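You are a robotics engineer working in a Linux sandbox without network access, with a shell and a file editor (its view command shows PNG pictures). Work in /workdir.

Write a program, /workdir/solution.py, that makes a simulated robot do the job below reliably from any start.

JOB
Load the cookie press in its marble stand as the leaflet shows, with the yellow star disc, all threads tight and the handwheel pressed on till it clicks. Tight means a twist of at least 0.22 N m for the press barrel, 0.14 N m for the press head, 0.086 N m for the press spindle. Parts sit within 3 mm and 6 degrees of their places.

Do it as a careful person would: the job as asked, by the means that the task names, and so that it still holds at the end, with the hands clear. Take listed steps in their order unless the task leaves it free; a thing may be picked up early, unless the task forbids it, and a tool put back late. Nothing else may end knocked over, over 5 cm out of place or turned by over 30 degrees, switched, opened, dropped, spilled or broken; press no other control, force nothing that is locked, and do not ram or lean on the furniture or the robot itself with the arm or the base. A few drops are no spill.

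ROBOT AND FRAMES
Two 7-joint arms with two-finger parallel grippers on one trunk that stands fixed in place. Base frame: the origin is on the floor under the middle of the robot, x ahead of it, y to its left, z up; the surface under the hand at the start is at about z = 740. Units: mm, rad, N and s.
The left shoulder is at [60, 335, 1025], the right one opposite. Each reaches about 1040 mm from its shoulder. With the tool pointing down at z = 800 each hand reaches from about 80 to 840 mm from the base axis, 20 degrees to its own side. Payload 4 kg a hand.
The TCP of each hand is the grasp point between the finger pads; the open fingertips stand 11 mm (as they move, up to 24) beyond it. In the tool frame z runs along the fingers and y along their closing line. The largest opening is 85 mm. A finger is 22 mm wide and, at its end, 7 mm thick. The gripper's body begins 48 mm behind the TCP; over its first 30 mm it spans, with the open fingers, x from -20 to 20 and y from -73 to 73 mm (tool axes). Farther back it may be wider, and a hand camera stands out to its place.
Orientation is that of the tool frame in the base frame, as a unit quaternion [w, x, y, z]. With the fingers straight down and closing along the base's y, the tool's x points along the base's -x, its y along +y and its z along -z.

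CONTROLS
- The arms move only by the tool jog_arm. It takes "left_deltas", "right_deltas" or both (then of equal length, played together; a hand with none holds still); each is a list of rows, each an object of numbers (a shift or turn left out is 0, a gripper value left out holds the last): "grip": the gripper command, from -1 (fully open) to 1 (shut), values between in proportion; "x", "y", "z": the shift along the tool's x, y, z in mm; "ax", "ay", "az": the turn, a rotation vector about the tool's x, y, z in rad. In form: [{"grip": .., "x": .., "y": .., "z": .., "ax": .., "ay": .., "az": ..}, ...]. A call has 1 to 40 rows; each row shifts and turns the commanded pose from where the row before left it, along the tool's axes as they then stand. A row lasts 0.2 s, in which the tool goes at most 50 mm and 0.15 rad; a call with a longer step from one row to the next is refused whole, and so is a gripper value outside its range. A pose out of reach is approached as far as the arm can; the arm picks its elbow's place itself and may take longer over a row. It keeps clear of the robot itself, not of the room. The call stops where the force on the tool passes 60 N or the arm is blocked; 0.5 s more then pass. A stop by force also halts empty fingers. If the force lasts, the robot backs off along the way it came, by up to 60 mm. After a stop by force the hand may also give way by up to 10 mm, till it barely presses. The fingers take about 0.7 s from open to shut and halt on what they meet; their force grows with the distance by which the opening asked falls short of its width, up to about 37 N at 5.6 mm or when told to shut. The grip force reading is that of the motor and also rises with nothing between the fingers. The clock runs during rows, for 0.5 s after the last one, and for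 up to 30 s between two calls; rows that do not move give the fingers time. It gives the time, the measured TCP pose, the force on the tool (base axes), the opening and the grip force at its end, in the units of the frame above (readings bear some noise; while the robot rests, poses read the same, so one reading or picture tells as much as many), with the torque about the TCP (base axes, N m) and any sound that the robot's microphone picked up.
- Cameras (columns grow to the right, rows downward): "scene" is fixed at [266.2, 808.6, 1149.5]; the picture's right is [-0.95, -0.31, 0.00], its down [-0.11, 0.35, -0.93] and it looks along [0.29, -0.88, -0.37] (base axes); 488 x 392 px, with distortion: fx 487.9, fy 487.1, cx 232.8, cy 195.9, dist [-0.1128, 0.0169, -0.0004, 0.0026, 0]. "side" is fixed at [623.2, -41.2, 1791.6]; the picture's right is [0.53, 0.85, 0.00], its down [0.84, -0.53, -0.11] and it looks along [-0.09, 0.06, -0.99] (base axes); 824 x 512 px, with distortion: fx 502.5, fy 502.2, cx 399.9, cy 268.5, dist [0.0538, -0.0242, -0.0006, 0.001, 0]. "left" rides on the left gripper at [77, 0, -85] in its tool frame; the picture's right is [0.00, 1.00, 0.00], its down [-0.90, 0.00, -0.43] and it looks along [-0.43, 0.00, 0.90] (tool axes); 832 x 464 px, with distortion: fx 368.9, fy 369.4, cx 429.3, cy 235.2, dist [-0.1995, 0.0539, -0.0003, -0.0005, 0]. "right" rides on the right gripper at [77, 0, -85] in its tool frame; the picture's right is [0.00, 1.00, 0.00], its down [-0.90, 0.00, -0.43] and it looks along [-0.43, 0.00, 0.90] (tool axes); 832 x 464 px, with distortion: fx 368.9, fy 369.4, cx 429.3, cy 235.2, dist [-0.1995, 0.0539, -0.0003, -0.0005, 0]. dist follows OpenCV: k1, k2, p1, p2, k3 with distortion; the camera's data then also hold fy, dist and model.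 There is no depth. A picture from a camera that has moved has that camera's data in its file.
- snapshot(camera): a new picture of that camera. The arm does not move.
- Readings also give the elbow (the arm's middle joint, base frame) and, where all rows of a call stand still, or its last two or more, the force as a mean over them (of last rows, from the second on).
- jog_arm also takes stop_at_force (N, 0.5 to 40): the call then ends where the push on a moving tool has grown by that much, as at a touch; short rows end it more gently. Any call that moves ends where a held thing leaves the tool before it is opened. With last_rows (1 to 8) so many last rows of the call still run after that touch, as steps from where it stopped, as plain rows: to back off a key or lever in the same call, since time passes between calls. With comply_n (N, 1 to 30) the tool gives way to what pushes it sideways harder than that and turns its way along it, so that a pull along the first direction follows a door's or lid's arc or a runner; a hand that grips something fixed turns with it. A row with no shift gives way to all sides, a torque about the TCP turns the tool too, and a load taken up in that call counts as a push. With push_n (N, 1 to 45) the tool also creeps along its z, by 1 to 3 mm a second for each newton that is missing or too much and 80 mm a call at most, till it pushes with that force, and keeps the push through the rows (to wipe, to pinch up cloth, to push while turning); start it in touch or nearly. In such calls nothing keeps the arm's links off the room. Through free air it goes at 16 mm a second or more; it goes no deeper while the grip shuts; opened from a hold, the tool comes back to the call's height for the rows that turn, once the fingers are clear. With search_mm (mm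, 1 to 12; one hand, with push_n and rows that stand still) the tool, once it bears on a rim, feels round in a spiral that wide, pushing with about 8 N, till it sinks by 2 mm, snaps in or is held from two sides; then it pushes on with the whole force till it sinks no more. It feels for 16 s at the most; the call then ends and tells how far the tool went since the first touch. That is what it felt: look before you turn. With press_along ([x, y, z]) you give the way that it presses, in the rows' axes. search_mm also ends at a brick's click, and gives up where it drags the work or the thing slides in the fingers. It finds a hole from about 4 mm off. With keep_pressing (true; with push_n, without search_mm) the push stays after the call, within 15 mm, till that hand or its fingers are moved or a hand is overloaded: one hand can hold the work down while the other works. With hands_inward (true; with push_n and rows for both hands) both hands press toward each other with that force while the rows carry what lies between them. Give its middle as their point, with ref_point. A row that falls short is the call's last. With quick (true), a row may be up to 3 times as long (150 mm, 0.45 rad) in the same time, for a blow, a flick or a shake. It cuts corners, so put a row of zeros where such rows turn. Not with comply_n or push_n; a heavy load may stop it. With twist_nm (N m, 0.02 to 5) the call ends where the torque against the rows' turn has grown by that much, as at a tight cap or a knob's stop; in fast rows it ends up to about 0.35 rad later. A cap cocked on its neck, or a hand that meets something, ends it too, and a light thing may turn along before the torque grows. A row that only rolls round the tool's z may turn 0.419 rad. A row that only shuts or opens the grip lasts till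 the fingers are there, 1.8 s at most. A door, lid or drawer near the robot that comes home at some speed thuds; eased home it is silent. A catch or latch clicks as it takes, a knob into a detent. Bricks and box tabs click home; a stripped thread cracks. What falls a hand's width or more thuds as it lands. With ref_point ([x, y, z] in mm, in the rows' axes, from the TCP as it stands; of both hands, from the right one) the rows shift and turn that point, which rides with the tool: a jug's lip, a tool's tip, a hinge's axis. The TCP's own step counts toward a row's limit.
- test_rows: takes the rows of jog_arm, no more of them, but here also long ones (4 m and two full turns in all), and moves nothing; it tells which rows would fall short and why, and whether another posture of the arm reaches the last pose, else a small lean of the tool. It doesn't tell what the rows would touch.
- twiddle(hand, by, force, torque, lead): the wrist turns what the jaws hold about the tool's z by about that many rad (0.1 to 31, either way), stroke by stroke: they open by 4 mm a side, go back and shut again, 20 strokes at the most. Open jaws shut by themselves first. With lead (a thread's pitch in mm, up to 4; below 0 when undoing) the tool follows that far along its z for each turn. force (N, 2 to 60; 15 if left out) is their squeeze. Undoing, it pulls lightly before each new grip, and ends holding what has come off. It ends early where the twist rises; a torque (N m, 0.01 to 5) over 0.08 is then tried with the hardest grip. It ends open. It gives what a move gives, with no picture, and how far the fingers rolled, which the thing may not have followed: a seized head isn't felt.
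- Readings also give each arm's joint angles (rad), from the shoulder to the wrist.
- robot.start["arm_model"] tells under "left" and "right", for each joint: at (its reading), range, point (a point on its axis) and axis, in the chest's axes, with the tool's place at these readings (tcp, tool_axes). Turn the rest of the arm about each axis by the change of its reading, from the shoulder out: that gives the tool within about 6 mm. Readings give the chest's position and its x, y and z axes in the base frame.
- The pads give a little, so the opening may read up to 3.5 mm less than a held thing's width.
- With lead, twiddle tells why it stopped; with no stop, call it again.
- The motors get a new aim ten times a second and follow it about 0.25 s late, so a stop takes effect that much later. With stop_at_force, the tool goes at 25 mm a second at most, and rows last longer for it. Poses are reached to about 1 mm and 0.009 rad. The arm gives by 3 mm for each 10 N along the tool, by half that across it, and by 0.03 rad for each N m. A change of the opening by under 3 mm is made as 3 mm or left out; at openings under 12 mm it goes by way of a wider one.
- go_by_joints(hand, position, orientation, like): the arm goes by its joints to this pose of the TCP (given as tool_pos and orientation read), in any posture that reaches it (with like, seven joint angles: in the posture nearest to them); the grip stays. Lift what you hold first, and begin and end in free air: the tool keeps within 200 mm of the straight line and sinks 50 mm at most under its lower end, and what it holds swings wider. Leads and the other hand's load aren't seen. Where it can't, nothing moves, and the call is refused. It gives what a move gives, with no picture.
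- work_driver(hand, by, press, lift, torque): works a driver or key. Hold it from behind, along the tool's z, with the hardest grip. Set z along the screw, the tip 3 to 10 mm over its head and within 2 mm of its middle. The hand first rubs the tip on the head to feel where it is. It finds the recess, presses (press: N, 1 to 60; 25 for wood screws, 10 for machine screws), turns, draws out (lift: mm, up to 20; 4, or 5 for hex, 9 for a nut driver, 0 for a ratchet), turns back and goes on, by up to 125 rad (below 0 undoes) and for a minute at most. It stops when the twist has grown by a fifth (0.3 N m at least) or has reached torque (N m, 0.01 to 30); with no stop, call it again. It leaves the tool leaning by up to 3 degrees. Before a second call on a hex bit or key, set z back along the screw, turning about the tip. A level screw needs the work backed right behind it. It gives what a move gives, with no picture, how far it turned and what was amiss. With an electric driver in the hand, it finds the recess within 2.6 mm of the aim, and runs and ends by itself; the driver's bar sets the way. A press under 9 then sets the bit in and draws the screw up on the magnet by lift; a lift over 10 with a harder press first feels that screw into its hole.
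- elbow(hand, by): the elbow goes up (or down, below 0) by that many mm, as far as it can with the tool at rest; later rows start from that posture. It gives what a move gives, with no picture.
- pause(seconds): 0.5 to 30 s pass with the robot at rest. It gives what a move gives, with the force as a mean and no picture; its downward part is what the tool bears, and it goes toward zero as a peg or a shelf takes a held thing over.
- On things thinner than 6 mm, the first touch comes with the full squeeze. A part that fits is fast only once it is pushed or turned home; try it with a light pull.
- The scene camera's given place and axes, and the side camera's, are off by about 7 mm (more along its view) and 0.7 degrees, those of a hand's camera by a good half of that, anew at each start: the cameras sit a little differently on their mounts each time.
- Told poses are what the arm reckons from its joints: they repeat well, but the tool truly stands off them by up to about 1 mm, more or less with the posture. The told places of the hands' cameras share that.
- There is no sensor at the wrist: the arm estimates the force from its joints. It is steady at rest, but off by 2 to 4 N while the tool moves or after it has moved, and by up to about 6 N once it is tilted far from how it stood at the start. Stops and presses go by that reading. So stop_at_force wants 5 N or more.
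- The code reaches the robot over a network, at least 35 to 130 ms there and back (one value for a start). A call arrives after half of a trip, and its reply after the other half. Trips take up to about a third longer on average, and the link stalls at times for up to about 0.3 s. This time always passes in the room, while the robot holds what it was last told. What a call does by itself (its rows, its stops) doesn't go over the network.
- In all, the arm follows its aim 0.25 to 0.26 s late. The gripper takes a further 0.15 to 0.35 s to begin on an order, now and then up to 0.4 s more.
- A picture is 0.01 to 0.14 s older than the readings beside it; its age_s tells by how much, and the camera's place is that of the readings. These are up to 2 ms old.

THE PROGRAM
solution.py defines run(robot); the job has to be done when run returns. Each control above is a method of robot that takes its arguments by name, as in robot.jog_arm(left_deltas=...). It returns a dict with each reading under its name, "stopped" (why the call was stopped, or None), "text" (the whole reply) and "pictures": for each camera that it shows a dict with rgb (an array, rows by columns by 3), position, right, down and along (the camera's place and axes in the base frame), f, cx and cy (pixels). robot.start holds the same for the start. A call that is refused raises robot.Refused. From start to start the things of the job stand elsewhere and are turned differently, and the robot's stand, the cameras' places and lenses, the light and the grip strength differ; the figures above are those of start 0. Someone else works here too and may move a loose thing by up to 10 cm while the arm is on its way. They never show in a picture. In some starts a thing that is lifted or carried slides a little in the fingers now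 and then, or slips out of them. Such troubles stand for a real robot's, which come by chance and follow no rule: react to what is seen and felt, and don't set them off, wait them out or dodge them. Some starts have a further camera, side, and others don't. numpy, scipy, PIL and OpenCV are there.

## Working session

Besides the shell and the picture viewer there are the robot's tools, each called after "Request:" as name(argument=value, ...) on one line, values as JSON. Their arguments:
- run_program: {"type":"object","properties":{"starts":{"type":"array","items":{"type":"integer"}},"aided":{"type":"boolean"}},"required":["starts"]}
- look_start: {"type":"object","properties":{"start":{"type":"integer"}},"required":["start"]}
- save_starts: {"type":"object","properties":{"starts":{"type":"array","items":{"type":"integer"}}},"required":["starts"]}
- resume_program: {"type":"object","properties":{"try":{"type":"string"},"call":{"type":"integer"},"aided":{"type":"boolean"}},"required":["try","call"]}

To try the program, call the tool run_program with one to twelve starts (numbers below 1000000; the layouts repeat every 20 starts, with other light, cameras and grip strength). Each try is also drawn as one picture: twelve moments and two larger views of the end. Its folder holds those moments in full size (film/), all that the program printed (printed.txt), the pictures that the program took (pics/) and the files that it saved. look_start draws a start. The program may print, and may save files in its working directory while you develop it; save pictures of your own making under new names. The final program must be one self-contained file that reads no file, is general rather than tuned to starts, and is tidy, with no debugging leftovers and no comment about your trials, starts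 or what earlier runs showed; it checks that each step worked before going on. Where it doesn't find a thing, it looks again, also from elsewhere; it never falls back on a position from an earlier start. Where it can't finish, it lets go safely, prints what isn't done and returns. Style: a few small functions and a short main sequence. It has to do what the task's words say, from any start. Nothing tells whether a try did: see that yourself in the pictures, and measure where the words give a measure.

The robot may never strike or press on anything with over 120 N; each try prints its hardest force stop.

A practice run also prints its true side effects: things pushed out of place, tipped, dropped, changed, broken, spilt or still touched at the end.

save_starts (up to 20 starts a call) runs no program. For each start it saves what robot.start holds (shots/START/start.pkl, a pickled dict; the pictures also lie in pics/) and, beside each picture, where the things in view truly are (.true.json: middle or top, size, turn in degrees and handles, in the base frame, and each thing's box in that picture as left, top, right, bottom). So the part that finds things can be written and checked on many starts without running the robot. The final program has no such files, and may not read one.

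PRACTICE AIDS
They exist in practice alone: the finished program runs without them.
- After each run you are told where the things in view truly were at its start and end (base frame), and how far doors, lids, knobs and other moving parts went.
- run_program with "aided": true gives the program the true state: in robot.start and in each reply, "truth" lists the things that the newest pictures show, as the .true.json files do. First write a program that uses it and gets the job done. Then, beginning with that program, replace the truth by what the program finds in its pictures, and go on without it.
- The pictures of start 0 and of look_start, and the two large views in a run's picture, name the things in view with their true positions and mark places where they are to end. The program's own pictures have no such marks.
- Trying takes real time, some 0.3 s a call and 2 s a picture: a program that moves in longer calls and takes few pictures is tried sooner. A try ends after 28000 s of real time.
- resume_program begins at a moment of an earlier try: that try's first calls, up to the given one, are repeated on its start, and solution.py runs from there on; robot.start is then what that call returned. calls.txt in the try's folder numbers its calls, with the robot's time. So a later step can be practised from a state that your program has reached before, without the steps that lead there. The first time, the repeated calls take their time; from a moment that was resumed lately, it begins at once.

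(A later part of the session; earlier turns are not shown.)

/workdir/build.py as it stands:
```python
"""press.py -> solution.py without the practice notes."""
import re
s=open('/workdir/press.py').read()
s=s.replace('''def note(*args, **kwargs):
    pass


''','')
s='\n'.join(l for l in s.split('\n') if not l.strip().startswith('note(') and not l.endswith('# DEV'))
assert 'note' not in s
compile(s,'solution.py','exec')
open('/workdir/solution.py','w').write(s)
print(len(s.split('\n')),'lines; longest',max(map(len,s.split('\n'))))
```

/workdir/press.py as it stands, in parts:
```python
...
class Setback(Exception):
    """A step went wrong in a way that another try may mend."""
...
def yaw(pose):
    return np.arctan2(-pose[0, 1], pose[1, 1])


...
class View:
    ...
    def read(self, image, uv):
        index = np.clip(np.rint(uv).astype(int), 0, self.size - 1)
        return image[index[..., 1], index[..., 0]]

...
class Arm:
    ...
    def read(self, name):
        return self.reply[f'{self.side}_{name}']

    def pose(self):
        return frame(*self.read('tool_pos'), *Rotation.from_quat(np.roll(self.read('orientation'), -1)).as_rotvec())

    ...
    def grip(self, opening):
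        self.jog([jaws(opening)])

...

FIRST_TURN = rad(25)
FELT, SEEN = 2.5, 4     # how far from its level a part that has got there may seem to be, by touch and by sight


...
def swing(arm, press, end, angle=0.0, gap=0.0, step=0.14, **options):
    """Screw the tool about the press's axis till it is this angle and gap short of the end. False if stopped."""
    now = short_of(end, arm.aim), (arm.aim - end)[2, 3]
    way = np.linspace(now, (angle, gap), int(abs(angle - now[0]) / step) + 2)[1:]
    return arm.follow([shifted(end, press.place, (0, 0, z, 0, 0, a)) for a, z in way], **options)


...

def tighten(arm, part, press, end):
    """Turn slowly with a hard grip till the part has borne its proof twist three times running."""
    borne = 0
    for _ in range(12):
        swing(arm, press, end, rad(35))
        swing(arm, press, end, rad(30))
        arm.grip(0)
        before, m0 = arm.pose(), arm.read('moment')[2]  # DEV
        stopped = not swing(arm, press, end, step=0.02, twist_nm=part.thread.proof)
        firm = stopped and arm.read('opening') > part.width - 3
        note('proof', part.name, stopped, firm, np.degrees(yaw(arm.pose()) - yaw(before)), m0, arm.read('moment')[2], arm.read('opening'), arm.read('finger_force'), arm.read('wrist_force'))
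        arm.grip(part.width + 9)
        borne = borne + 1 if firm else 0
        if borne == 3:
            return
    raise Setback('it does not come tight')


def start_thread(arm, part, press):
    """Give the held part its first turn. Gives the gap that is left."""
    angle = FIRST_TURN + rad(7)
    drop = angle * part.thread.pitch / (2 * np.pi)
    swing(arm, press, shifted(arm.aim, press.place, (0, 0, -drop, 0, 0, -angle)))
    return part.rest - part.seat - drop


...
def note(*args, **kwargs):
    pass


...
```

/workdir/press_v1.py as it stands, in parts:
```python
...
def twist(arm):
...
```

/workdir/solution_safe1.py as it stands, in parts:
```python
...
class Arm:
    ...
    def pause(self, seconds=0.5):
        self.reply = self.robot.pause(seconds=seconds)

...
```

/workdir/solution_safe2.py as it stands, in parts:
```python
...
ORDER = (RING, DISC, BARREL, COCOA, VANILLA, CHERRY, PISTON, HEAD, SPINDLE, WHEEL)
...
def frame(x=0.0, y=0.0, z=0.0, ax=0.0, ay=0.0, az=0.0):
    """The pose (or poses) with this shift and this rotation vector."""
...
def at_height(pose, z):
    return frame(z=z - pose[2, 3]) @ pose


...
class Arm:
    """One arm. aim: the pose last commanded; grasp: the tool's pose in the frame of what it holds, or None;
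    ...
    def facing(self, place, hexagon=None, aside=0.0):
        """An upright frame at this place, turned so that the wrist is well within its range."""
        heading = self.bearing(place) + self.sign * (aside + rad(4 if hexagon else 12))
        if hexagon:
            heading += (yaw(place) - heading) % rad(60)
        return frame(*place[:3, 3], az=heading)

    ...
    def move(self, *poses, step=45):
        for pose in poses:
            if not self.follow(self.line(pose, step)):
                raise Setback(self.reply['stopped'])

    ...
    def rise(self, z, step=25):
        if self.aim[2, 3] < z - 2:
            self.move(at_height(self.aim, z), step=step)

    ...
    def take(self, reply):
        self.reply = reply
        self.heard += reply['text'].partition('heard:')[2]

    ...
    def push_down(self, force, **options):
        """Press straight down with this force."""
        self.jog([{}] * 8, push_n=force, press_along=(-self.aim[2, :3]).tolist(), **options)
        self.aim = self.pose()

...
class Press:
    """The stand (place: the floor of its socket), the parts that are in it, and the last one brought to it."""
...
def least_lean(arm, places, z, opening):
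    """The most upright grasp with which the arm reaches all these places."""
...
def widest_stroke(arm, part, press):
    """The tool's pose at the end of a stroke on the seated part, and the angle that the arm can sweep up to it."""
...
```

```bash
cd /workdir && cp press.py press_v8.py && python3 - <<'E'
s=open('press.py').read()
a=s.index('def tighten('); b=s.index('def start_thread(')
s=s[:a]+'''def bears(arm, part, press, end, twist):
    """Turn a part by one slow stroke with a hard grip. True if this twist ended the stroke."""
    swing(arm, press, end, rad(35))
    swing(arm, press, end, rad(30))
    arm.grip(0)
    before, m0 = arm.pose(), arm.read('moment')[2]  # DEV
    stopped = not swing(arm, press, end, step=0.02, twist_nm=twist)
    gripped = arm.read('opening') > part.width - 3
    note('proof', part.name, twist, stopped, gripped, np.degrees(yaw(arm.pose()) - yaw(before)), m0, arm.read('moment')[2], arm.read('opening'), arm.read('finger_force'), arm.read('wrist_force'))
    arm.grip(part.width + 9)
    return stopped and gripped


def tighten(arm, part, press, end):
    """Turn a part till it is firm, nip it up as far as the fingers can, and see that it bears its proof twist."""
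    for _ in range(10):
        if not bears(arm, part, press, end, part.thread.proof):
            continue
        for _ in range(3):
            if bears(arm, part, press, end, NIP):
                break
        if all(bears(arm, part, press, end, part.thread.proof) for _ in range(2)):
            return
    raise Setback('it does not come tight')


'''+s[b:]
s=s.replace('''FIRST_TURN = rad(25)
''','''FIRST_TURN = rad(25)
NIP = 0.6               # the most twist in N m that a thread is given; much more would turn the stand
''')
open('press.py','w').write(s)
E
python3 build.py && cp solution.py solution_cand3.py
cat > exp6.py <<'E'
"""Experiment: after the new tightening, where is each thread on its twist curve? Angle 0 is where the tightening ended."""
import numpy as np, press as P, builtins
from numpy import radians as rad
pr=builtins.print
NAME={'barrel':('press barrel','nose ring'),'head':('press head','press barrel'),'spindle':('press spindle','press head')}
def wrap(x): return (x+180)%360-180
def main(robot):
    tighten0,bears0=P.tighten,P.bears; seq=[]; last=[0]
    def rel(name):
        a,b=NAME[name]; t={}
        for cam in ('scene','left'):
            t.update({x['name']:x for x in robot.snapshot(camera=cam)['truth']})
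            if a in t and b in t: return t[a]['yaw']-t[b]['yaw']
        return np.nan
    def bears(arm,part,press,end,T):
        ok=bears0(arm,part,press,end,T); seq.append('%s%s%+.0f'%('N' if T==P.NIP else 'p','!' if ok else '~',wrap(rel(part.name)-last[0]))); return ok
    def tighten(arm,part,press,end):
        last[0]=rel(part.name); seq.clear(); tighten0(arm,part,press,end); r0=rel(part.name); op=part.width+9
        pr(part.name,' '.join(seq),arm.heard[:60].strip())
        if part is not P.SPINDLE: return
        P.swing(arm,press,end,0); arm.grip(0); f=arm.read('finger_force'); P.swing(arm,press,end,rad(66),gap=0.6); arm.grip(op)
        def curve(hold):
            P.swing(arm,press,end,rad(79)); P.swing(arm,press,end,rad(74))
            if hold: arm.grip(0)
            out=[]
            for a in range(70,-1,-4):
                P.swing(arm,press,end,rad(a),step=0.02); out.append((arm.read('moment')[2],wrap(rel(part.name)-r0) if hold else 0))
            arm.grip(op); return np.array(out)
        base=curve(False)[:,0]; c=curve(True)
        pr('   grip',f,' '.join('%.0f@%.0f'%(100*(m-base.mean()),a) for m,a in c))
    P.tighten,P.bears=tighten,bears
    P.run(robot)
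E
cat > solution.py <<'E'
import sys; sys.path.insert(0,'/workdir')
import dev, exp6
def run(robot): dev.run(robot, exp6.main)
E
```

```text
924 lines; longest 120
```

Request:
run_program(starts=[108,109,115,120,114,19], aided=true)

```text
start 108: the program ran to its end; ended at 891 s after 593 calls; force stops 0; side effects: none; picture: runs/036_start108/film.png
truly, at the start (base frame, mm): marble stand middle [548.0, 44.0, 756.0], turned -82.0 degrees; nose ring middle [517.0, 235.0, 756.0], turned -76.0 degrees; star disc middle [453.0, -231.0, 758.0], turned -80.0 degrees; cocoa dough middle [577.0, -210.0, 757.0], turned -80.0 degrees; vanilla dough middle [590.0, -289.0, 757.0], turned -80.0 degrees; cherry dough middle [563.0, -131.0, 757.0], turned -80.0 degrees; press piston middle [590.0, 252.0, 762.0], turned -76.0 degrees; press barrel middle [663.0, 270.0, 801.0], turned -76.0 degrees; press head middle [553.0, 321.0, 757.0], turned -76.0 degrees; press spindle middle [631.0, 401.0, 791.0], turned -76.0 degrees; press handwheel middle [478.0, 374.0, 758.0], turned -76.0 degrees; flower disc middle [440.0, -152.0, 758.0], turned -80.0 degrees; dough tray middle [527.0, -219.0, 748.0], turned -80.0 degrees; diamond disc middle [467.0, -310.0, 758.0], turned -80.0 degrees; press tray middle [573.0, 320.0, 762.0], turned -76.0 degrees
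truly, at the end (base frame, mm): marble stand middle [548.0, 44.0, 756.0], turned -82.0 degrees; nose ring middle [548.0, 44.0, 774.0], turned -144.0 degrees; star disc middle [548.0, 44.0, 772.0], turned -59.0 degrees; cocoa dough middle [549.0, 43.0, 787.0], turned -41.0 degrees; vanilla dough middle [549.0, 43.0, 813.0], turned -64.0 degrees; cherry dough middle [549.0, 44.0, 839.0], turned -49.0 degrees; press piston middle [549.0, 43.0, 870.0], turned -96.0 degrees; press barrel middle [548.0, 44.0, 831.0], turned -91.0 degrees; press head middle [548.0, 44.0, 892.0], turned -87.0 degrees; press spindle middle [548.0, 44.0, 935.0], turned -126.0 degrees; press handwheel middle [548.0, 44.0, 986.0], turned -120.0 degrees; diamond disc middle [467.0, -310.0, 758.0], turned -80.0 degrees; press tray middle [573.0, 320.0, 762.0], turned -76.0 degrees; dough tray middle [527.0, -219.0, 748.0], turned -80.0 degrees; flower disc middle [440.0, -152.0, 758.0], turned -80.0 degrees
  42.3 [30] nose ring: it slipped out of the fingers ([522.0, 237.0, 756.0], 'tilt', 0)
barrel p!-1 N~-3 N!-3 p!-4 p!-4 
head p!+0 N!+0 p!+0 p!+0 
spindle p~-19 p!-20 N!-26 p!-25 p!-25 
   grip 31.5 5@59 -4@58 7@54 7@50 -4@46 12@42 -3@38 7@34 22@30 28@26 13@22 30@20 32@19 27@19 21@18 29@15 25@12 40@9

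start 109: the program ran to its end; ended at 901 s after 604 calls; force stops 0; side effects: none; picture: runs/036_start109/film.png
truly, at the start (base frame, mm): marble stand middle [597.0, -56.0, 756.0], turned -13.0 degrees; nose ring middle [527.0, 157.0, 756.0], turned -83.0 degrees; star disc middle [477.0, -328.0, 758.0], turned -83.0 degrees; cocoa dough middle [601.0, -312.0, 757.0], turned -83.0 degrees; vanilla dough middle [611.0, -392.0, 757.0], turned -83.0 degrees; cherry dough middle [591.0, -233.0, 757.0], turned -83.0 degrees; press piston middle [601.0, 166.0, 762.0], turned -83.0 degrees; press barrel middle [676.0, 175.0, 801.0], turned -83.0 degrees; press head middle [572.0, 238.0, 757.0], turned -83.0 degrees; press spindle middle [659.0, 309.0, 791.0], turned -83.0 degrees; press handwheel middle [504.0, 300.0, 758.0], turned -83.0 degrees; press tray middle [592.0, 235.0, 762.0], turned -83.0 degrees; flower disc middle [467.0, -248.0, 758.0], turned -83.0 degrees; dough tray middle [551.0, -319.0, 748.0], turned -83.0 degrees; diamond disc middle [487.0, -407.0, 758.0], turned -83.0 degrees
truly, at the end (base frame, mm): marble stand middle [597.0, -56.0, 756.0], turned -14.0 degrees; nose ring middle [597.0, -57.0, 774.0], turned -76.0 degrees; star disc middle [597.0, -57.0, 772.0], turned -63.0 degrees; cocoa dough middle [597.0, -57.0, 787.0], turned -76.0 degrees; vanilla dough middle [597.0, -55.0, 813.0], turned -47.0 degrees; cherry dough middle [598.0, -57.0, 839.0], turned -60.0 degrees; press piston middle [597.0, -57.0, 870.0], turned -103.0 degrees; press barrel middle [597.0, -56.0, 831.0], turned -97.0 degrees; press head middle [597.0, -57.0, 892.0], turned -94.0 degrees; press spindle middle [597.0, -57.0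, 935.0], turned -146.0 degrees; press handwheel middle [597.0, -57.0, 986.0], turned -115.0 degrees; diamond disc middle [487.0, -407.0, 758.0], turned -83.0 degrees; dough tray middle [551.0, -319.0, 748.0], turned -83.0 degrees; flower disc middle [467.0, -248.0, 758.0], turned -83.0 degrees; press tray middle [592.0, 235.0, 762.0], turned -83.0 degrees
barrel p!-1 N!-2 p!-2 p!-2 
head p!+0 N!+0 p!+0 p!+0 
spindle p!-6 N~-25 N!-37 p!-37 p!-37 
   grip 46.6 -1@58 0@55 8@52 15@48 21@44 8@40 4@37 -5@33 10@30 13@26 15@22 12@18 27@15 46@12 45@8 47@6 42@5 30@5

start 115: the program ran to its end; ended at 862 s after 558 calls; force stops 0; side effects: none; picture: runs/036_start115/film.png
truly, at the start (base frame, mm): marble stand middle [665.0, 102.0, 756.0], turned -83.0 degrees; nose ring middle [574.0, 286.0, 756.0], turned -80.0 degrees; star disc middle [554.0, -144.0, 758.0], turned -95.0 degrees; cocoa dough middle [679.0, -154.0, 757.0], turned -95.0 degrees; vanilla dough middle [672.0, -234.0, 757.0], turned -95.0 degrees; cherry dough middle [685.0, -75.0, 757.0], turned -95.0 degrees; press piston middle [648.0, 300.0, 762.0], turned -80.0 degrees; press barrel middle [722.0, 313.0, 801.0], turned -80.0 degrees; press head middle [615.0, 370.0, 757.0], turned -80.0 degrees; press spindle middle [698.0, 446.0, 791.0], turned -80.0 degrees; press handwheel middle [543.0, 428.0, 758.0], turned -80.0 degrees; flower disc middle [561.0, -65.0, 758.0], turned -95.0 degrees; diamond disc middle [548.0, -224.0, 758.0], turned -95.0 degrees; press tray middle [636.0, 369.0, 762.0], turned -80.0 degrees; dough tray middle [629.0, -150.0, 748.0], turned -95.0 degrees
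truly, at the end (base frame, mm): marble stand middle [665.0, 102.0, 756.0], turned -84.0 degrees; nose ring middle [665.0, 102.0, 774.0], turned -87.0 degrees; star disc middle [666.0, 103.0, 772.0], turned -92.0 degrees; cocoa dough middle [664.0, 103.0, 787.0], turned -90.0 degrees; vanilla dough middle [665.0, 103.0, 813.0], turned -77.0 degrees; cherry dough middle [665.0, 101.0, 839.0], turned -80.0 degrees; press piston middle [665.0, 102.0, 870.0], turned -101.0 degrees; press barrel middle [665.0, 102.0, 831.0], turned -92.0 degrees; press head middle [665.0, 102.0, 892.0], turned -90.0 degrees; press spindle middle [665.0, 102.0, 935.0], turned -143.0 degrees; press handwheel middle [665.0, 102.0, 986.0], turned -112.0 degrees; diamond disc middle [548.0, -224.0, 758.0], turned -95.0 degrees; press tray middle [636.0, 369.0, 762.0], turned -80.0 degrees; dough tray middle [629.0, -150.0, 748.0], turned -95.0 degrees; flower disc middle [561.0, -65.0, 758.0], turned -95.0 degrees
barrel p!-1 N!-2 p!-2 p!-2 
head p!+0 N!+0 p!+0 p!+0 
spindle p!-1 N~-19 N~-29 N!-29 p!-29 p!-29 
   grip 55.6 -13@58 4@54 -0@50 2@46 3@43 16@39 6@36 -0@31 5@28 26@24 18@20 21@16 23@12 47@8 48@5 38@2 47@-1 65@-3

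start 120: the program ran to its end; ended at 860 s after 562 calls; force stops 0; side effects: none; picture: runs/036_start120/film.png
truly, at the start (base frame, mm): marble stand middle [572.0, -15.0, 756.0], turned 98.0 degrees; nose ring middle [522.0, 188.0, 756.0], turned -77.0 degrees; star disc middle [508.0, -283.0, 758.0], turned -81.0 degrees; cocoa dough middle [632.0, -264.0, 757.0], turned -81.0 degrees; vanilla dough middle [644.0, -343.0, 757.0], turned -81.0 degrees; cherry dough middle [619.0, -185.0, 757.0], turned -81.0 degrees; press piston middle [595.0, 205.0, 762.0], turned -77.0 degrees; press barrel middle [668.0, 222.0, 801.0], turned -77.0 degrees; press head middle [558.0, 274.0, 757.0], turned -77.0 degrees; press spindle middle [637.0, 354.0, 791.0], turned -77.0 degrees; press handwheel middle [484.0, 328.0, 758.0], turned -77.0 degrees; flower disc middle [496.0, -204.0, 758.0], turned -81.0 degrees; dough tray middle [582.0, -271.0, 748.0], turned -81.0 degrees; diamond disc middle [521.0, -362.0, 758.0], turned -81.0 degrees; press tray middle [579.0, 274.0, 762.0], turned -77.0 degrees; leaflet middle [861.0, -129.0, 873.0], turned -90.0 degrees
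truly, at the end (base frame, mm): marble stand middle [572.0, -15.0, 756.0], turned 98.0 degrees; nose ring middle [572.0, -15.0, 774.0], turned -84.0 degrees; star disc middle [572.0, -14.0, 772.0], turned -58.0 degrees; cocoa dough middle [573.0, -15.0, 787.0], turned -71.0 degrees; vanilla dough middle [572.0, -16.0, 813.0], turned -59.0 degrees; cherry dough middle [572.0, -14.0, 839.0], turned -58.0 degrees; press piston middle [572.0, -15.0, 870.0], turned -103.0 degrees; press barrel middle [572.0, -15.0, 831.0], turned -92.0 degrees; press head middle [572.0, -15.0, 892.0], turned -88.0 degrees; press spindle middle [572.0, -15.0, 935.0], turned -130.0 degrees; press handwheel middle [572.0, -15.0, 986.0], turned -110.0 degrees; diamond disc middle [521.0, -362.0, 758.0], turned -81.0 degrees; press tray middle [579.0, 274.0, 762.0], turned -77.0 degrees; dough tray middle [582.0, -271.0, 748.0], turned -81.0 degrees; flower disc middle [496.0, -204.0, 758.0], turned -81.0 degrees
barrel p!+0 N!-1 p!-2 p!-2 
head p!+0 N!+1 p!+0 p!+0 
spindle p!-18 N~-24 N~-29 N~-30 p!-30 p!-31 
   grip 32.9 -2@58 -5@54 -4@51 -0@49 11@46 15@43 7@39 6@35 14@31 19@28 17@24 33@21 24@19 10@19 15@19 23@17 24@14 33@11

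start 114: the program ran to its end; ended at 860 s after 558 calls; force stops 0; side effects: none; picture: runs/036_start114/film.png
truly, at the start (base frame, mm): marble stand middle [614.0, -16.0, 756.0], turned 164.0 degrees; nose ring middle [583.0, 225.0, 756.0], turned -103.0 degrees; star disc middle [553.0, -275.0, 758.0], turned -91.0 degrees; cocoa dough middle [678.0, -277.0, 757.0], turned -91.0 degrees; vanilla dough middle [676.0, -357.0, 757.0], turned -91.0 degrees; cherry dough middle [680.0, -197.0, 757.0], turned -91.0 degrees; press piston middle [656.0, 208.0, 762.0], turned -103.0 degrees; press barrel middle [730.0, 192.0, 801.0], turned -103.0 degrees; press head middle [653.0, 286.0, 757.0], turned -103.0 degrees; press spindle middle [759.0, 324.0, 791.0], turned -103.0 degrees; press handwheel middle [610.0, 368.0, 758.0], turned -103.0 degrees; flower disc middle [555.0, -195.0, 758.0], turned -91.0 degrees; press tray middle [672.0, 277.0, 762.0], turned -103.0 degrees; diamond disc middle [551.0, -355.0, 758.0], turned -91.0 degrees; dough tray middle [628.0, -276.0, 748.0], turned -91.0 degrees
truly, at the end (base frame, mm): marble stand middle [614.0, -16.0, 756.0], turned 164.0 degrees; nose ring middle [614.0, -16.0, 774.0], turned -139.0 degrees; star disc middle [614.0, -15.0, 772.0], turned -70.0 degrees; cocoa dough middle [615.0, -15.0, 787.0], turned -61.0 degrees; vanilla dough middle [613.0, -16.0, 813.0], turned -63.0 degrees; cherry dough middle [614.0, -16.0, 839.0], turned -79.0 degrees; press piston middle [614.0, -15.0, 870.0], turned -131.0 degrees; press barrel middle [614.0, -16.0, 831.0], turned -114.0 degrees; press head middle [614.0, -16.0, 892.0], turned -115.0 degrees; press spindle middle [614.0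, -16.0, 935.0], turned -157.0 degrees; press handwheel middle [614.0, -16.0, 986.0], turned -138.0 degrees; diamond disc middle [551.0, -355.0, 758.0], turned -91.0 degrees; dough tray middle [628.0, -276.0, 748.0], turned -91.0 degrees; flower disc middle [555.0, -195.0, 758.0], turned -91.0 degrees; press tray middle [672.0, 277.0, 762.0], turned -103.0 degrees
barrel p!-1 N!-1 p!-1 p!-2 
head p!+0 N!+0 p!+0 p!+0 
spindle p!-6 N~-28 N!-33 p!-33 p!-32 
   grip 46.0 2@59 3@54 -5@51 -1@49 8@45 -6@42 21@39 20@35 24@30 8@27 -6@26 -6@22 -1@21 30@20 18@17 30@13 32@10 36@7

start 19: the program ran to its end; ended at 828 s after 560 calls; force stops 0; side effects: none; picture: runs/036_start19/film.png
truly, at the start (base frame, mm): marble stand middle [581.0, 46.0, 756.0], turned -81.0 degrees; nose ring middle [463.0, 224.0, 756.0], turned -84.0 degrees; star disc middle [449.0, -208.0, 758.0], turned -84.0 degrees; cocoa dough middle [573.0, -196.0, 757.0], turned -84.0 degrees; vanilla dough middle [581.0, -275.0, 757.0], turned -84.0 degrees; cherry dough middle [565.0, -116.0, 757.0], turned -84.0 degrees; press piston middle [538.0, 232.0, 762.0], turned -84.0 degrees; press barrel middle [613.0, 239.0, 801.0], turned -84.0 degrees; press head middle [511.0, 305.0, 757.0], turned -84.0 degrees; press spindle middle [599.0, 374.0, 791.0], turned -84.0 degrees; press handwheel middle [444.0, 368.0, 758.0], turned -84.0 degrees; flower disc middle [441.0, -128.0, 758.0], turned -84.0 degrees; dough tray middle [523.0, -200.0, 748.0], turned -84.0 degrees; diamond disc middle [456.0, -287.0, 758.0], turned -84.0 degrees; press tray middle [531.0, 302.0, 762.0], turned -84.0 degrees; leaflet middle [842.0, -36.0, 873.0], turned -94.0 degrees
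truly, at the end (base frame, mm): marble stand middle [581.0, 46.0, 756.0], turned -81.0 degrees; nose ring middle [581.0, 46.0, 774.0], turned -83.0 degrees; star disc middle [582.0, 46.0, 772.0], turned -70.0 degrees; cocoa dough middle [582.0, 47.0, 787.0], turned -60.0 degrees; cherry dough middle [582.0, 46.0, 839.0], turned -85.0 degrees; press piston middle [581.0, 47.0, 870.0], turned -101.0 degrees; press barrel middle [581.0, 46.0, 831.0], turned -94.0 degrees; press head middle [581.0, 46.0, 892.0], turned -93.0 degrees; press spindle middle [581.0, 46.0, 935.0], turned -131.0 degrees; press handwheel middle [581.0, 46.0, 986.0], turned -119.0 degrees; diamond disc middle [456.0, -287.0, 758.0], turned -84.0 degrees; press tray middle [531.0, 302.0, 762.0], turned -84.0 degrees; dough tray middle [523.0, -200.0, 748.0], turned -84.0 degrees; flower disc middle [441.0, -128.0, 758.0], turned -84.0 degrees
barrel p!+0 N!-1 p!-1 p!+0 
head p!+0 N!+0 p!+0 p!+0 
spindle p~-14 p!-16 N~-25 N~-27 N~-27 p!-27 p!-28 
   grip 32.0 2@59 4@54 3@50 1@49 3@47 1@44 -1@40 0@36 0@32 1@28 13@24 19@20 23@16 28@13 21@12 24@12 10@12 7@12
```

```bash
cd /workdir && cp solution_safe2.py solution.py
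```

```text
(no output)
```

```bash
cd /workdir && cat > solution.py <<'E'
import sys; sys.path.insert(0,'/workdir')
import dev, exp6, press as P
def run(robot):
    P.ORDER=(P.RING,P.DISC,P.BARREL,P.HEAD,P.SPINDLE)
    dev.run(robot, exp6.main)
E
```

```text
(no output)
```

Request:
run_program(starts=[115,114], aided=true)

```text
start 115: the program ran to its end; ended at 571 s after 371 calls; force stops 0; side effects: none; picture: runs/037_start115/film.png
truly, at the start (base frame, mm): marble stand middle [665.0, 102.0, 756.0], turned -83.0 degrees; nose ring middle [574.0, 286.0, 756.0], turned -80.0 degrees; star disc middle [554.0, -144.0, 758.0], turned -95.0 degrees; cocoa dough middle [679.0, -154.0, 757.0], turned -95.0 degrees; vanilla dough middle [672.0, -234.0, 757.0], turned -95.0 degrees; cherry dough middle [685.0, -75.0, 757.0], turned -95.0 degrees; press piston middle [648.0, 300.0, 762.0], turned -80.0 degrees; press barrel middle [722.0, 313.0, 801.0], turned -80.0 degrees; press head middle [615.0, 370.0, 757.0], turned -80.0 degrees; press spindle middle [698.0, 446.0, 791.0], turned -80.0 degrees; press handwheel middle [543.0, 428.0, 758.0], turned -80.0 degrees; flower disc middle [561.0, -65.0, 758.0], turned -95.0 degrees; diamond disc middle [548.0, -224.0, 758.0], turned -95.0 degrees; press tray middle [636.0, 369.0, 762.0], turned -80.0 degrees; dough tray middle [629.0, -150.0, 748.0], turned -95.0 degrees
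truly, at the end (base frame, mm): marble stand middle [665.0, 102.0, 756.0], turned -83.0 degrees; nose ring middle [665.0, 102.0, 774.0], turned -86.0 degrees; star disc middle [665.0, 102.0, 772.0], turned -87.0 degrees; cocoa dough middle [679.0, -154.0, 757.0], turned -95.0 degrees; vanilla dough middle [672.0, -234.0, 757.0], turned -95.0 degrees; cherry dough middle [685.0, -75.0, 757.0], turned -95.0 degrees; press piston middle [648.0, 300.0, 762.0], turned -80.0 degrees; press barrel middle [665.0, 102.0, 831.0], turned -88.0 degrees; press head middle [665.0, 102.0, 892.0], turned -85.0 degrees; press spindle middle [665.0, 102.0, 935.0], turned -87.0 degrees; press handwheel middle [543.0, 428.0, 758.0], turned -80.0 degrees; press tray middle [636.0, 369.0, 762.0], turned -80.0 degrees; diamond disc middle [548.0, -224.0, 758.0], turned -95.0 degrees; dough tray middle [629.0, -150.0, 748.0], turned -95.0 degrees; flower disc middle [561.0, -65.0, 758.0], turned -95.0 degrees
barrel p!-1 N!-1 p!-2 p!-2 
head p!+0 N!+0 p!+0 p!+0 
spindle p!+0 N!+0 p!+0 p!+0 
   grip 56.0 -11@56 2@52 7@48 16@44 15@40 12@36 2@32 2@30 -6@29 -23@25 3@22 21@18 26@14 14@11 22@7 11@4 15@0 44@0

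start 114: the program ran to its end; ended at 593 s after 378 calls; force stops 0; side effects: none; picture: runs/037_start114/film.png
truly, at the start (base frame, mm): marble stand middle [614.0, -16.0, 756.0], turned 164.0 degrees; nose ring middle [583.0, 225.0, 756.0], turned -103.0 degrees; star disc middle [553.0, -275.0, 758.0], turned -91.0 degrees; cocoa dough middle [678.0, -277.0, 757.0], turned -91.0 degrees; vanilla dough middle [676.0, -357.0, 757.0], turned -91.0 degrees; cherry dough middle [680.0, -197.0, 757.0], turned -91.0 degrees; press piston middle [656.0, 208.0, 762.0], turned -103.0 degrees; press barrel middle [730.0, 192.0, 801.0], turned -103.0 degrees; press head middle [653.0, 286.0, 757.0], turned -103.0 degrees; press spindle middle [759.0, 324.0, 791.0], turned -103.0 degrees; press handwheel middle [610.0, 368.0, 758.0], turned -103.0 degrees; flower disc middle [555.0, -195.0, 758.0], turned -91.0 degrees; press tray middle [672.0, 277.0, 762.0], turned -103.0 degrees; diamond disc middle [551.0, -355.0, 758.0], turned -91.0 degrees; dough tray middle [628.0, -276.0, 748.0], turned -91.0 degrees
truly, at the end (base frame, mm): marble stand middle [614.0, -16.0, 756.0], turned 164.0 degrees; nose ring middle [614.0, -16.0, 774.0], turned -138.0 degrees; star disc middle [614.0, -16.0, 772.0], turned -70.0 degrees; cocoa dough middle [678.0, -277.0, 757.0], turned -91.0 degrees; vanilla dough middle [676.0, -357.0, 757.0], turned -91.0 degrees; cherry dough middle [680.0, -197.0, 757.0], turned -91.0 degrees; press piston middle [656.0, 208.0, 762.0], turned -103.0 degrees; press barrel middle [614.0, -16.0, 831.0], turned -106.0 degrees; press head middle [614.0, -16.0, 892.0], turned -106.0 degrees; press spindle middle [614.0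, -16.0, 935.0], turned -109.0 degrees; press handwheel middle [610.0, 368.0, 758.0], turned -103.0 degrees; diamond disc middle [551.0, -355.0, 758.0], turned -91.0 degrees; dough tray middle [628.0, -276.0, 748.0], turned -91.0 degrees; flower disc middle [555.0, -195.0, 758.0], turned -91.0 degrees; press tray middle [672.0, 277.0, 762.0], turned -103.0 degrees
barrel p!-1 N!-2 p!-2 p!-3 
head p!+0 N!-1 p!+0 p!-1 
spindle p!+0 N!+0 p!+0 p!+0 
   grip 45.3 11@59 3@54 -5@51 7@46 -6@42 -9@39 -1@34 6@32 9@28 8@25 -4@23 3@20 9@15 -2@12 7@7 21@3 35@0 19@0
```

```bash
cd /workdir && python3 build.py
```

```text
924 lines; longest 120
```

```bash
cd /workdir && for r in 036_start115 037_start115 036_start114 037_start114 036_start108 036_start109; do echo == $r; grep -A1 -E "held (spindle|head)|inspect (spindle|head|piston)" runs/$r/notes.txt | grep -E "TRUE|inspect" | cut -c1-130; grep -E "set on spindle" runs/$r/notes.txt | cut -c1-130; done; ls *.png | head -40; ls start0/pics
```

```text
== 036_start115
 419.0 [282] inspect piston [-0.40 0.53 0.90 | 0.13 -0.08 -0.00] True 0.79
         TRUE [664.0, 102.0] [852.0, 888.0] yaw -96.0 tilt 0 stand ([665.0, 102.0], -83.0) est [665.4 101.9 852.9]
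         TRUE [664.0, 101.0] [921.0, 947.0] yaw -80.0 tilt 0 stand ([665.0, 102.0], -83.0) est [665.2 101.  921.4]
         TRUE [664.0, 102.0] [896.0, 922.0] yaw -80.0 tilt 0 stand ([665.0, 102.0], -83.0) est [665.5 101.8 896.3]
 533.7 [354] inspect head [0.13 -0.26 0.76 | 0.01 0.02 0.00] True 0.73
         TRUE [665.0, 102.0] [879.0, 905.0] yaw -85.0 tilt 0 stand ([665.0, 102.0], -83.0) est [665.7 101.4 879.8]
         TRUE [663.0, 101.0] [936.0, 1030.0] yaw -86.0 tilt 0 stand ([665.0, 102.0], -83.0) est [664.6 101.3 935.9]
         TRUE [664.0, 101.0] [911.0, 1005.0] yaw -86.0 tilt 0 stand ([665.0, 102.0], -83.0) est [665.2 101.5 911.1]
 773.5 [510] inspect spindle [-0.57 0.16 0.97 | 0.10 0.02 0.00] True 0.53
         TRUE [665.0, 102.0] [888.0, 982.0] yaw -143.0 tilt 0 stand ([665.0, 102.0], -84.0) est [665.4 101.9 889. ]
 570.7 [382] set on spindle 6 [0.28 0.31 0.21] [-0.6, -0.9, 0.9] True
== 037_start115
         TRUE [665.0, 101.0] [921.0, 947.0] yaw -79.0 tilt 0 stand ([665.0, 102.0], -83.0) est [665.6 101.3 921.6]
         TRUE [665.0, 102.0] [896.0, 922.0] yaw -79.0 tilt 0 stand ([665.0, 102.0], -83.0) est [666.  102.1 896.5]
 326.7 [219] inspect head [0.29 0.29 0.78 | -0.03 0.10 0.00] True 0.69
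         TRUE [665.0, 102.0] [879.0, 905.0] yaw -84.0 tilt 0 stand ([665.0, 102.0], -83.0) est [665.7 101.8 879.8]
         TRUE [663.0, 101.0] [937.0, 1031.0] yaw -86.0 tilt 0 stand ([665.0, 102.0], -83.0) est [664.7 101.2 937. ]
         TRUE [664.0, 102.0] [912.0, 1006.0] yaw -86.0 tilt 0 stand ([665.0, 102.0], -83.0) est [664.9 101.7 912.3]
 541.1 [363] inspect spindle [-0.19 -0.29 0.99 | 0.04 -0.08 -0.00] True 0.52
         TRUE [665.0, 102.0] [888.0, 982.0] yaw -87.0 tilt 0 stand ([665.0, 102.0], -83.0) est [665.2 101.6 889. ]
 365.8 [247] set on spindle 6 [ 0.39 -0.17  0.41] [0.2, -0.4, 1.8] True
== 036_start114
 409.1 [285] inspect piston [-0.64 0.98 1.19 | 0.10 0.05 0.00] True 0.78
         TRUE [613.0, -15.0] [852.0, 888.0] yaw -126.0 tilt 0 stand ([614.0, -16.0], 164.0) est [613.8 -15.3 853.2]
         TRUE [613.0, -15.0] [922.0, 948.0] yaw -105.0 tilt 0 stand ([614.0, -16.0], 164.0) est [614.5 -15.8 921.8]
         TRUE [614.0, -15.0] [896.0, 923.0] yaw -105.0 tilt 0 stand ([614.0, -16.0], 164.0) est [614.7 -15.6 896.5]
 530.4 [357] inspect head [0.36 0.16 0.20 | 0.15 0.23 0.00] True 0.70
         TRUE [614.0, -16.0] [879.0, 905.0] yaw -110.0 tilt 0 stand ([614.0, -16.0], 164.0) est [614.6 -15.9 879.2]
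         TRUE [612.0, -17.0] [935.0, 1030.0] yaw -109.0 tilt 1 stand ([614.0, -16.0], 164.0) est [613.7 -17.3 935.6]
         TRUE [613.0, -16.0] [911.0, 1005.0] yaw -109.0 tilt 1 stand ([614.0, -16.0], 164.0) est [614.5 -16.8 911.3]
 767.2 [510] inspect spindle [-0.77 0.25 0.16 | 0.28 0.32 0.00] True 0.51
         TRUE [614.0, -16.0] [888.0, 982.0] yaw -158.0 tilt 0 stand ([614.0, -16.0], 164.0) est [614.1 -15.8 888.2]
 580.6 [388] set on spindle 6 [-0.04  0.1   0.19] [0.8, -0.5, 2.9] True
== 037_start114
         TRUE [613.0, -15.0] [922.0, 948.0] yaw -105.0 tilt 0 stand ([614.0, -16.0], 164.0) est [614.6 -15.4 922.4]
         TRUE [614.0, -16.0] [897.0, 923.0] yaw -105.0 tilt 0 stand ([614.0, -16.0], 164.0) est [614.8 -15.9 897.4]
 336.4 [223] inspect head [-0.23 0.08 0.37 | 0.11 0.24 0.00] True 0.69
         TRUE [614.0, -15.0] [879.0, 905.0] yaw -106.0 tilt 0 stand ([614.0, -16.0], 164.0) est [614.3 -15.8 879.4]
         TRUE [612.0, -15.0] [936.0, 1030.0] yaw -109.0 tilt 0 stand ([614.0, -16.0], 164.0) est [613.9 -15.7 935.6]
         TRUE [612.0, -15.0] [911.0, 1005.0] yaw -109.0 tilt 0 stand ([614.0, -16.0], 164.0) est [613.7 -15.6 910.7]
 557.4 [370] inspect spindle [-0.33 -0.09 -0.15 | 0.23 0.28 0.00] True 0.48
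         TRUE [614.0, -16.0] [888.0, 982.0] yaw -109.0 tilt 0 stand ([614.0, -16.0], 164.0) est [614.4 -16.2 887.9]
 381.1 [254] set on spindle 6 [ 0.85  0.2  -0.  ] [-0.7, -0.4, 1.2] True
== 036_start108
 464.9 [324] inspect piston [0.05 -0.21 0.45 | 0.20 -0.15 0.00] True 0.85
         TRUE [548.0, 43.0] [852.0, 888.0] yaw -93.0 tilt 0 stand ([548.0, 44.0], -82.0) est [549.2  43.8 852.4]
         TRUE [549.0, 44.0] [921.0, 947.0] yaw -80.0 tilt 0 stand ([548.0, 44.0], -82.0) est [549.9  44.2 921.3]
         TRUE [550.0, 44.0] [896.0, 922.0] yaw -80.0 tilt 0 stand ([548.0, 44.0], -82.0) est [550.6  44.6 895.8]
 582.1 [396] inspect head [-0.04 0.19 0.18 | 0.10 0.12 -0.00] True 0.76
         TRUE [548.0, 44.0] [879.0, 905.0] yaw -85.0 tilt 0 stand ([548.0, 44.0], -82.0) est [549.1  44.5 879.2]
         TRUE [549.0, 44.0] [937.0, 1031.0] yaw -89.0 tilt 1 stand ([548.0, 44.0], -82.0) est [550.1  44.6 937.3]
         TRUE [549.0, 44.0] [913.0, 1007.0] yaw -89.0 tilt 1 stand ([548.0, 44.0], -82.0) est [550.1  44.4 912.6]
 805.2 [546] inspect spindle [-0.22 0.12 0.03 | 0.39 0.17 0.00] True 0.56
         TRUE [548.0, 44.0] [888.0, 982.0] yaw -126.0 tilt 0 stand ([548.0, 44.0], -82.0) est [549.2  44.7 888. ]
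 622.4 [424] set on spindle 6 [-0.26 -0.41 -0.3 ] [-0.5, 0.6, 5.9] False
== 036_start109
 424.0 [297] inspect piston [-0.39 0.03 -0.56 | 0.00 -0.06 0.00] True 0.82
         TRUE [597.0, -56.0] [852.0, 888.0] yaw -98.0 tilt 0 stand ([597.0, -56.0], -13.0) est [597.8 -56.1 851.4]
         TRUE [597.0, -56.0] [921.0, 947.0] yaw -83.0 tilt 0 stand ([597.0, -56.0], -13.0) est [597.7 -56.  920.9]
         TRUE [598.0, -56.0] [896.0, 923.0] yaw -83.0 tilt 0 stand ([597.0, -56.0], -13.0) est [598.7 -55.7 896.1]
 539.0 [369] inspect head [-0.61 -0.26 -0.49 | 0.02 0.06 -0.00] True 0.73
         TRUE [597.0, -56.0] [879.0, 905.0] yaw -89.0 tilt 0 stand ([597.0, -56.0], -13.0) est [598.  -56.3 878.5]
         TRUE [598.0, -55.0] [937.0, 1032.0] yaw -91.0 tilt 1 stand ([597.0, -56.0], -13.0) est [599.3 -54.6 937.3]
         TRUE [598.0, -56.0] [912.0, 1006.0] yaw -91.0 tilt 1 stand ([597.0, -56.0], -13.0) est [598.9 -54.8 912. ]
 804.8 [556] inspect spindle [-0.07 -0.12 -1.46 | 0.16 0.08 0.00] False 0.52
         TRUE [597.0, -57.0] [888.0, 982.0] yaw -146.0 tilt 0 stand ([597.0, -56.0], -14.0) est [598.3 -56.2 886.5]
 574.4 [394] set on spindle 6 [-0.22 -0.12  0.3 ] [2.0, 2.1, 5.6] False
000_left.json
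000_left.png
000_right.json
000_right.png
000_scene.json
000_scene.png
000_side.json
000_side.pngls: cannot access '*.png': No such file or directory
```

```bash
cd /workdir && cat > exp7.py <<'E'
"""Experiment: height of the spindle (by touch) against its true angle."""
import numpy as np, press as P, builtins
from numpy import radians as rad
pr=builtins.print
def main(robot):
    arm,press,part=P.Arm(robot,'left'),P.Press(),P.SPINDLE
    def truth():
        t={}
        for cam in ('scene','left'):
            t.update({x['name']:x for x in robot.snapshot(camera=cam)['truth']})
            if 'press spindle' in t and 'press head' in t: return t
    t=truth(); press.place=P.frame(*t['marble stand']['centre'][:2],P.SLAB); press.parts+=list(P.ORDER[:8])
    press.place[:2,3]+=(0.4,-0.2)
    end,sweep=P.widest_stroke(arm,part,press)
    top=arm.facing(P.at_height(press.place,982)); tip=top@P.least_lean(arm,[P.frame(z=30)@top],0,0)
    def touch(tag):
        arm.rise(tip[2,3]+15); arm.move(P.frame(z=15)@tip); arm.grip(0); arm.move(P.frame(z=3)@tip,step=4); zs=[]
        for f in (6,):
            arm.push_down(f); arm.take(robot.pause(seconds=0.6)); zs.append('%.2f (%.1f N)'%(arm.pose()[2,3]-tip[2,3],arm.read('wrist_force')[2]))
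        arm.move(P.frame(z=15)@tip); arm.grip(33); t=truth()
        pr(tag,*zs,'yaw',t['press spindle']['yaw'],'head',t['press head']['yaw'],t['press spindle']['foot_top_z'],t.get('press piston',{}).get('foot_top_z'),arm.heard[:40].strip())
    def turn(by):
        a,b=(0,by) if by>0 else (-by,0)
        arm.move(P.frame(z=30)@end); arm.move(end,step=8); P.swing(arm,press,end,rad(a)); arm.grip(0); P.swing(arm,press,end,rad(b),step=0.04); arm.grip(33); P.swing(arm,press,end,0)
    touch('end'); touch('end')
    for by in (25,25,25,25,40,40,-40,-40,-25,-25,-25,-25,-25):
        turn(by); touch(by)
E
cat > solution.py <<'E'
import sys; sys.path.insert(0,'/workdir')
import dev, exp7
def run(robot): dev.run(robot, exp7.main)
E
ls runs/*/pics | grep -i leaf | head -3; find . -maxdepth 2 -iname "*leaf*" | head
```

```text
./tmp/leaf2.png
./tmp/leaf7.png
./tmp/leaf1.png
./tmp/leaf6.png
./tmp/leaf9.png
./tmp/leaf0.png
./tmp/leaf4.png
./tmp/leaf3.png
./tmp/leaf8.png
./tmp/leaf5.png
```

Request:
resume_program(try="036_start115", call=510, aided=true)

```text
start 115: the program ran to its end; ended at 1051 s after 225 calls; force stops 0; side effects: none; picture: runs/038_start115/film.png
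truly, at the start (base frame, mm): marble stand middle [665.0, 102.0, 756.0], turned -83.0 degrees; nose ring middle [574.0, 286.0, 756.0], turned -80.0 degrees; star disc middle [554.0, -144.0, 758.0], turned -95.0 degrees; cocoa dough middle [679.0, -154.0, 757.0], turned -95.0 degrees; vanilla dough middle [672.0, -234.0, 757.0], turned -95.0 degrees; cherry dough middle [685.0, -75.0, 757.0], turned -95.0 degrees; press piston middle [648.0, 300.0, 762.0], turned -80.0 degrees; press barrel middle [722.0, 313.0, 801.0], turned -80.0 degrees; press head middle [615.0, 370.0, 757.0], turned -80.0 degrees; press spindle middle [698.0, 446.0, 791.0], turned -80.0 degrees; press handwheel middle [543.0, 428.0, 758.0], turned -80.0 degrees; flower disc middle [561.0, -65.0, 758.0], turned -95.0 degrees; diamond disc middle [548.0, -224.0, 758.0], turned -95.0 degrees; press tray middle [636.0, 369.0, 762.0], turned -80.0 degrees; dough tray middle [629.0, -150.0, 748.0], turned -95.0 degrees
truly, at the end (base frame, mm): marble stand middle [665.0, 102.0, 756.0], turned -84.0 degrees; nose ring middle [665.0, 102.0, 774.0], turned -87.0 degrees; star disc middle [666.0, 103.0, 772.0], turned -92.0 degrees; cocoa dough middle [664.0, 103.0, 787.0], turned -90.0 degrees; vanilla dough middle [664.0, 103.0, 813.0], turned -77.0 degrees; cherry dough middle [665.0, 101.0, 839.0], turned -80.0 degrees; press piston middle [665.0, 102.0, 870.0], turned -102.0 degrees; press barrel middle [665.0, 102.0, 831.0], turned -92.0 degrees; press head middle [665.0, 102.0, 892.0], turned -90.0 degrees; press spindle middle [665.0, 102.0, 935.0], turned -143.0 degrees; press handwheel middle [543.0, 428.0, 758.0], turned -80.0 degrees; leaflet middle [920.0, 173.0, 873.0], turned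 -92.0 degrees; flower disc middle [561.0, -65.0, 758.0], turned -95.0 degrees; diamond disc middle [548.0, -224.0, 758.0], turned -95.0 degrees; dough tray middle [629.0, -150.0, 748.0], turned -95.0 degrees; press tray middle [636.0, 369.0, 762.0], turned -80.0 degrees
end -0.20 (6.0 N) yaw -143.0 head -90.0 [888.0, 982.0] [852.0, 888.0] 
end -0.30 (6.2 N) yaw -143.0 head -90.0 [888.0, 982.0] [852.0, 888.0] 
25 -0.30 (6.0 N) yaw -118.0 head -86.0 [888.0, 982.0] [852.0, 888.0] 
25 0.20 (5.9 N) yaw -93.0 head -86.0 [888.0, 982.0] [852.0, 888.0] 
25 0.50 (5.7 N) yaw -69.0 head -86.0 [888.0, 982.0] [852.0, 888.0] 
25 0.90 (6.2 N) yaw -43.0 head -86.0 [889.0, 983.0] [852.0, 888.0] 
40 1.30 (5.2 N) yaw -3.0 head -86.0 [889.0, 983.0] [852.0, 888.0] 
40 1.60 (5.2 N) yaw 37.0 head -86.0 [890.0, 984.0] [852.0, 888.0] 
-40 1.10 (6.3 N) yaw -3.0 head -86.0 [889.0, 983.0] [852.0, 888.0] 
-40 0.70 (6.9 N) yaw -43.0 head -87.0 [889.0, 983.0] [852.0, 888.0] 
-25 0.70 (5.8 N) yaw -69.0 head -87.0 [888.0, 982.0] [852.0, 888.0] 
-25 0.10 (6.4 N) yaw -94.0 head -88.0 [888.0, 982.0] [852.0, 888.0] 
-25 0.00 (5.6 N) yaw -118.0 head -90.0 [888.0, 982.0] [852.0, 888.0] 
-25 -0.20 (5.9 N) yaw -135.0 head -90.0 [888.0, 982.0] [852.0, 888.0] 
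-25 -0.40 (6.4 N) yaw -143.0 head -90.0 [888.0, 982.0] [852.0, 888.0]
```

Request:
resume_program(try="037_start115", call=363, aided=true)

```text
start 115: the program ran to its end; ended at 821 s after 225 calls; force stops 0; side effects: none; picture: runs/039_start115/film.png
truly, at the start (base frame, mm): marble stand middle [665.0, 102.0, 756.0], turned -83.0 degrees; nose ring middle [574.0, 286.0, 756.0], turned -80.0 degrees; star disc middle [554.0, -144.0, 758.0], turned -95.0 degrees; cocoa dough middle [679.0, -154.0, 757.0], turned -95.0 degrees; vanilla dough middle [672.0, -234.0, 757.0], turned -95.0 degrees; cherry dough middle [685.0, -75.0, 757.0], turned -95.0 degrees; press piston middle [648.0, 300.0, 762.0], turned -80.0 degrees; press barrel middle [722.0, 313.0, 801.0], turned -80.0 degrees; press head middle [615.0, 370.0, 757.0], turned -80.0 degrees; press spindle middle [698.0, 446.0, 791.0], turned -80.0 degrees; press handwheel middle [543.0, 428.0, 758.0], turned -80.0 degrees; flower disc middle [561.0, -65.0, 758.0], turned -95.0 degrees; diamond disc middle [548.0, -224.0, 758.0], turned -95.0 degrees; press tray middle [636.0, 369.0, 762.0], turned -80.0 degrees; dough tray middle [629.0, -150.0, 748.0], turned -95.0 degrees
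truly, at the end (base frame, mm): marble stand middle [665.0, 102.0, 756.0], turned -83.0 degrees; nose ring middle [665.0, 102.0, 774.0], turned -86.0 degrees; star disc middle [665.0, 102.0, 772.0], turned -87.0 degrees; cocoa dough middle [679.0, -154.0, 757.0], turned -95.0 degrees; vanilla dough middle [672.0, -234.0, 757.0], turned -95.0 degrees; cherry dough middle [685.0, -75.0, 757.0], turned -95.0 degrees; press piston middle [648.0, 300.0, 762.0], turned -80.0 degrees; press barrel middle [665.0, 102.0, 831.0], turned -88.0 degrees; press head middle [665.0, 102.0, 892.0], turned -85.0 degrees; press spindle middle [665.0, 102.0, 935.0], turned -87.0 degrees; press handwheel middle [543.0, 428.0, 758.0], turned -80.0 degrees; leaflet middle [920.0, 173.0, 873.0], turned -92.0 degrees; flower disc middle [561.0, -65.0, 758.0], turned -95.0 degrees; diamond disc middle [548.0, -224.0, 758.0], turned -95.0 degrees; dough tray middle [629.0, -150.0, 748.0], turned -95.0 degrees; press tray middle [636.0, 369.0, 762.0], turned -80.0 degrees
end 0.40 (5.8 N) yaw -87.0 head -85.0 [888.0, 982.0] [744.0, 780.0] 
end 0.50 (5.1 N) yaw -87.0 head -85.0 [888.0, 982.0] [744.0, 780.0] 
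25 0.60 (5.7 N) yaw -63.0 head -80.0 [888.0, 982.0] [744.0, 780.0] 
25 0.80 (5.3 N) yaw -38.0 head -80.0 [889.0, 983.0] [744.0, 780.0] 
25 1.00 (5.6 N) yaw -13.0 head -80.0 [889.0, 983.0] [744.0, 780.0] 
25 1.20 (6.3 N) yaw 12.0 head -80.0 [889.0, 983.0] [744.0, 780.0] 
40 1.80 (5.7 N) yaw 52.0 head -80.0 [890.0, 984.0] [744.0, 780.0] 
40 2.40 (5.3 N) yaw 92.0 head -80.0 [890.0, 984.0] [744.0, 780.0] 
-40 1.60 (5.9 N) yaw 52.0 head -80.0 [890.0, 984.0] [744.0, 780.0] 
-40 1.40 (5.8 N) yaw 12.0 head -82.0 [889.0, 983.0] [744.0, 780.0] 
-25 0.90 (6.1 N) yaw -13.0 head -83.0 [889.0, 983.0] [744.0, 780.0] 
-25 0.70 (5.6 N) yaw -38.0 head -83.0 [889.0, 983.0] [744.0, 780.0] 
-25 0.60 (6.0 N) yaw -62.0 head -83.0 [888.0, 982.0] [744.0, 780.0] 
-25 0.40 (6.3 N) yaw -87.0 head -85.0 [888.0, 982.0] [744.0, 780.0] 
-25 0.20 (5.0 N) yaw -87.0 head -85.0 [888.0, 982.0] [744.0, 780.0]
```

```bash
cd /workdir && python3 build.py; ls; ls runs | head -12
```

```text
924 lines; longest 120
__pycache__
build.py
cal0.py
chk.py
chk_end.py
dev.py
devsol.py
dv.py
exp.py
exp2.py
exp3.py
exp4.py
exp5.py
exp6.py
exp7.py
fing0.py
lg.py
lib0.py
lib1.py
margins.py
pics
press.py
press_v1.py
press_v2.py
press_v3.py
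press_v4.py
press_v5.py
press_v6.py
press_v7.py
press_v8.py
runs
shapes.py
shots
show.py
show2.py
solution.py
solution_cand3.py
solution_safe1.py
solution_safe2.py
start0
t_abs.py
t_col.py
t_col2.py
t_fall.py
t_fing.py
t_fix.py
t_fix2.py
t_held.py
t_moved.py
t_peer.py
t_prof.py
t_prof2.py
t_prof3.py
t_scan.py
t_shape.py
t_shape2.py
t_sp.py
t_squash.py
tmp
vis.py
vis0.py
002_start2
003_start2
004_start2
005_start2
006_start2
007_start2
008_start2
009_start2
010_start7
011_start4
011_start7
012_start7
```

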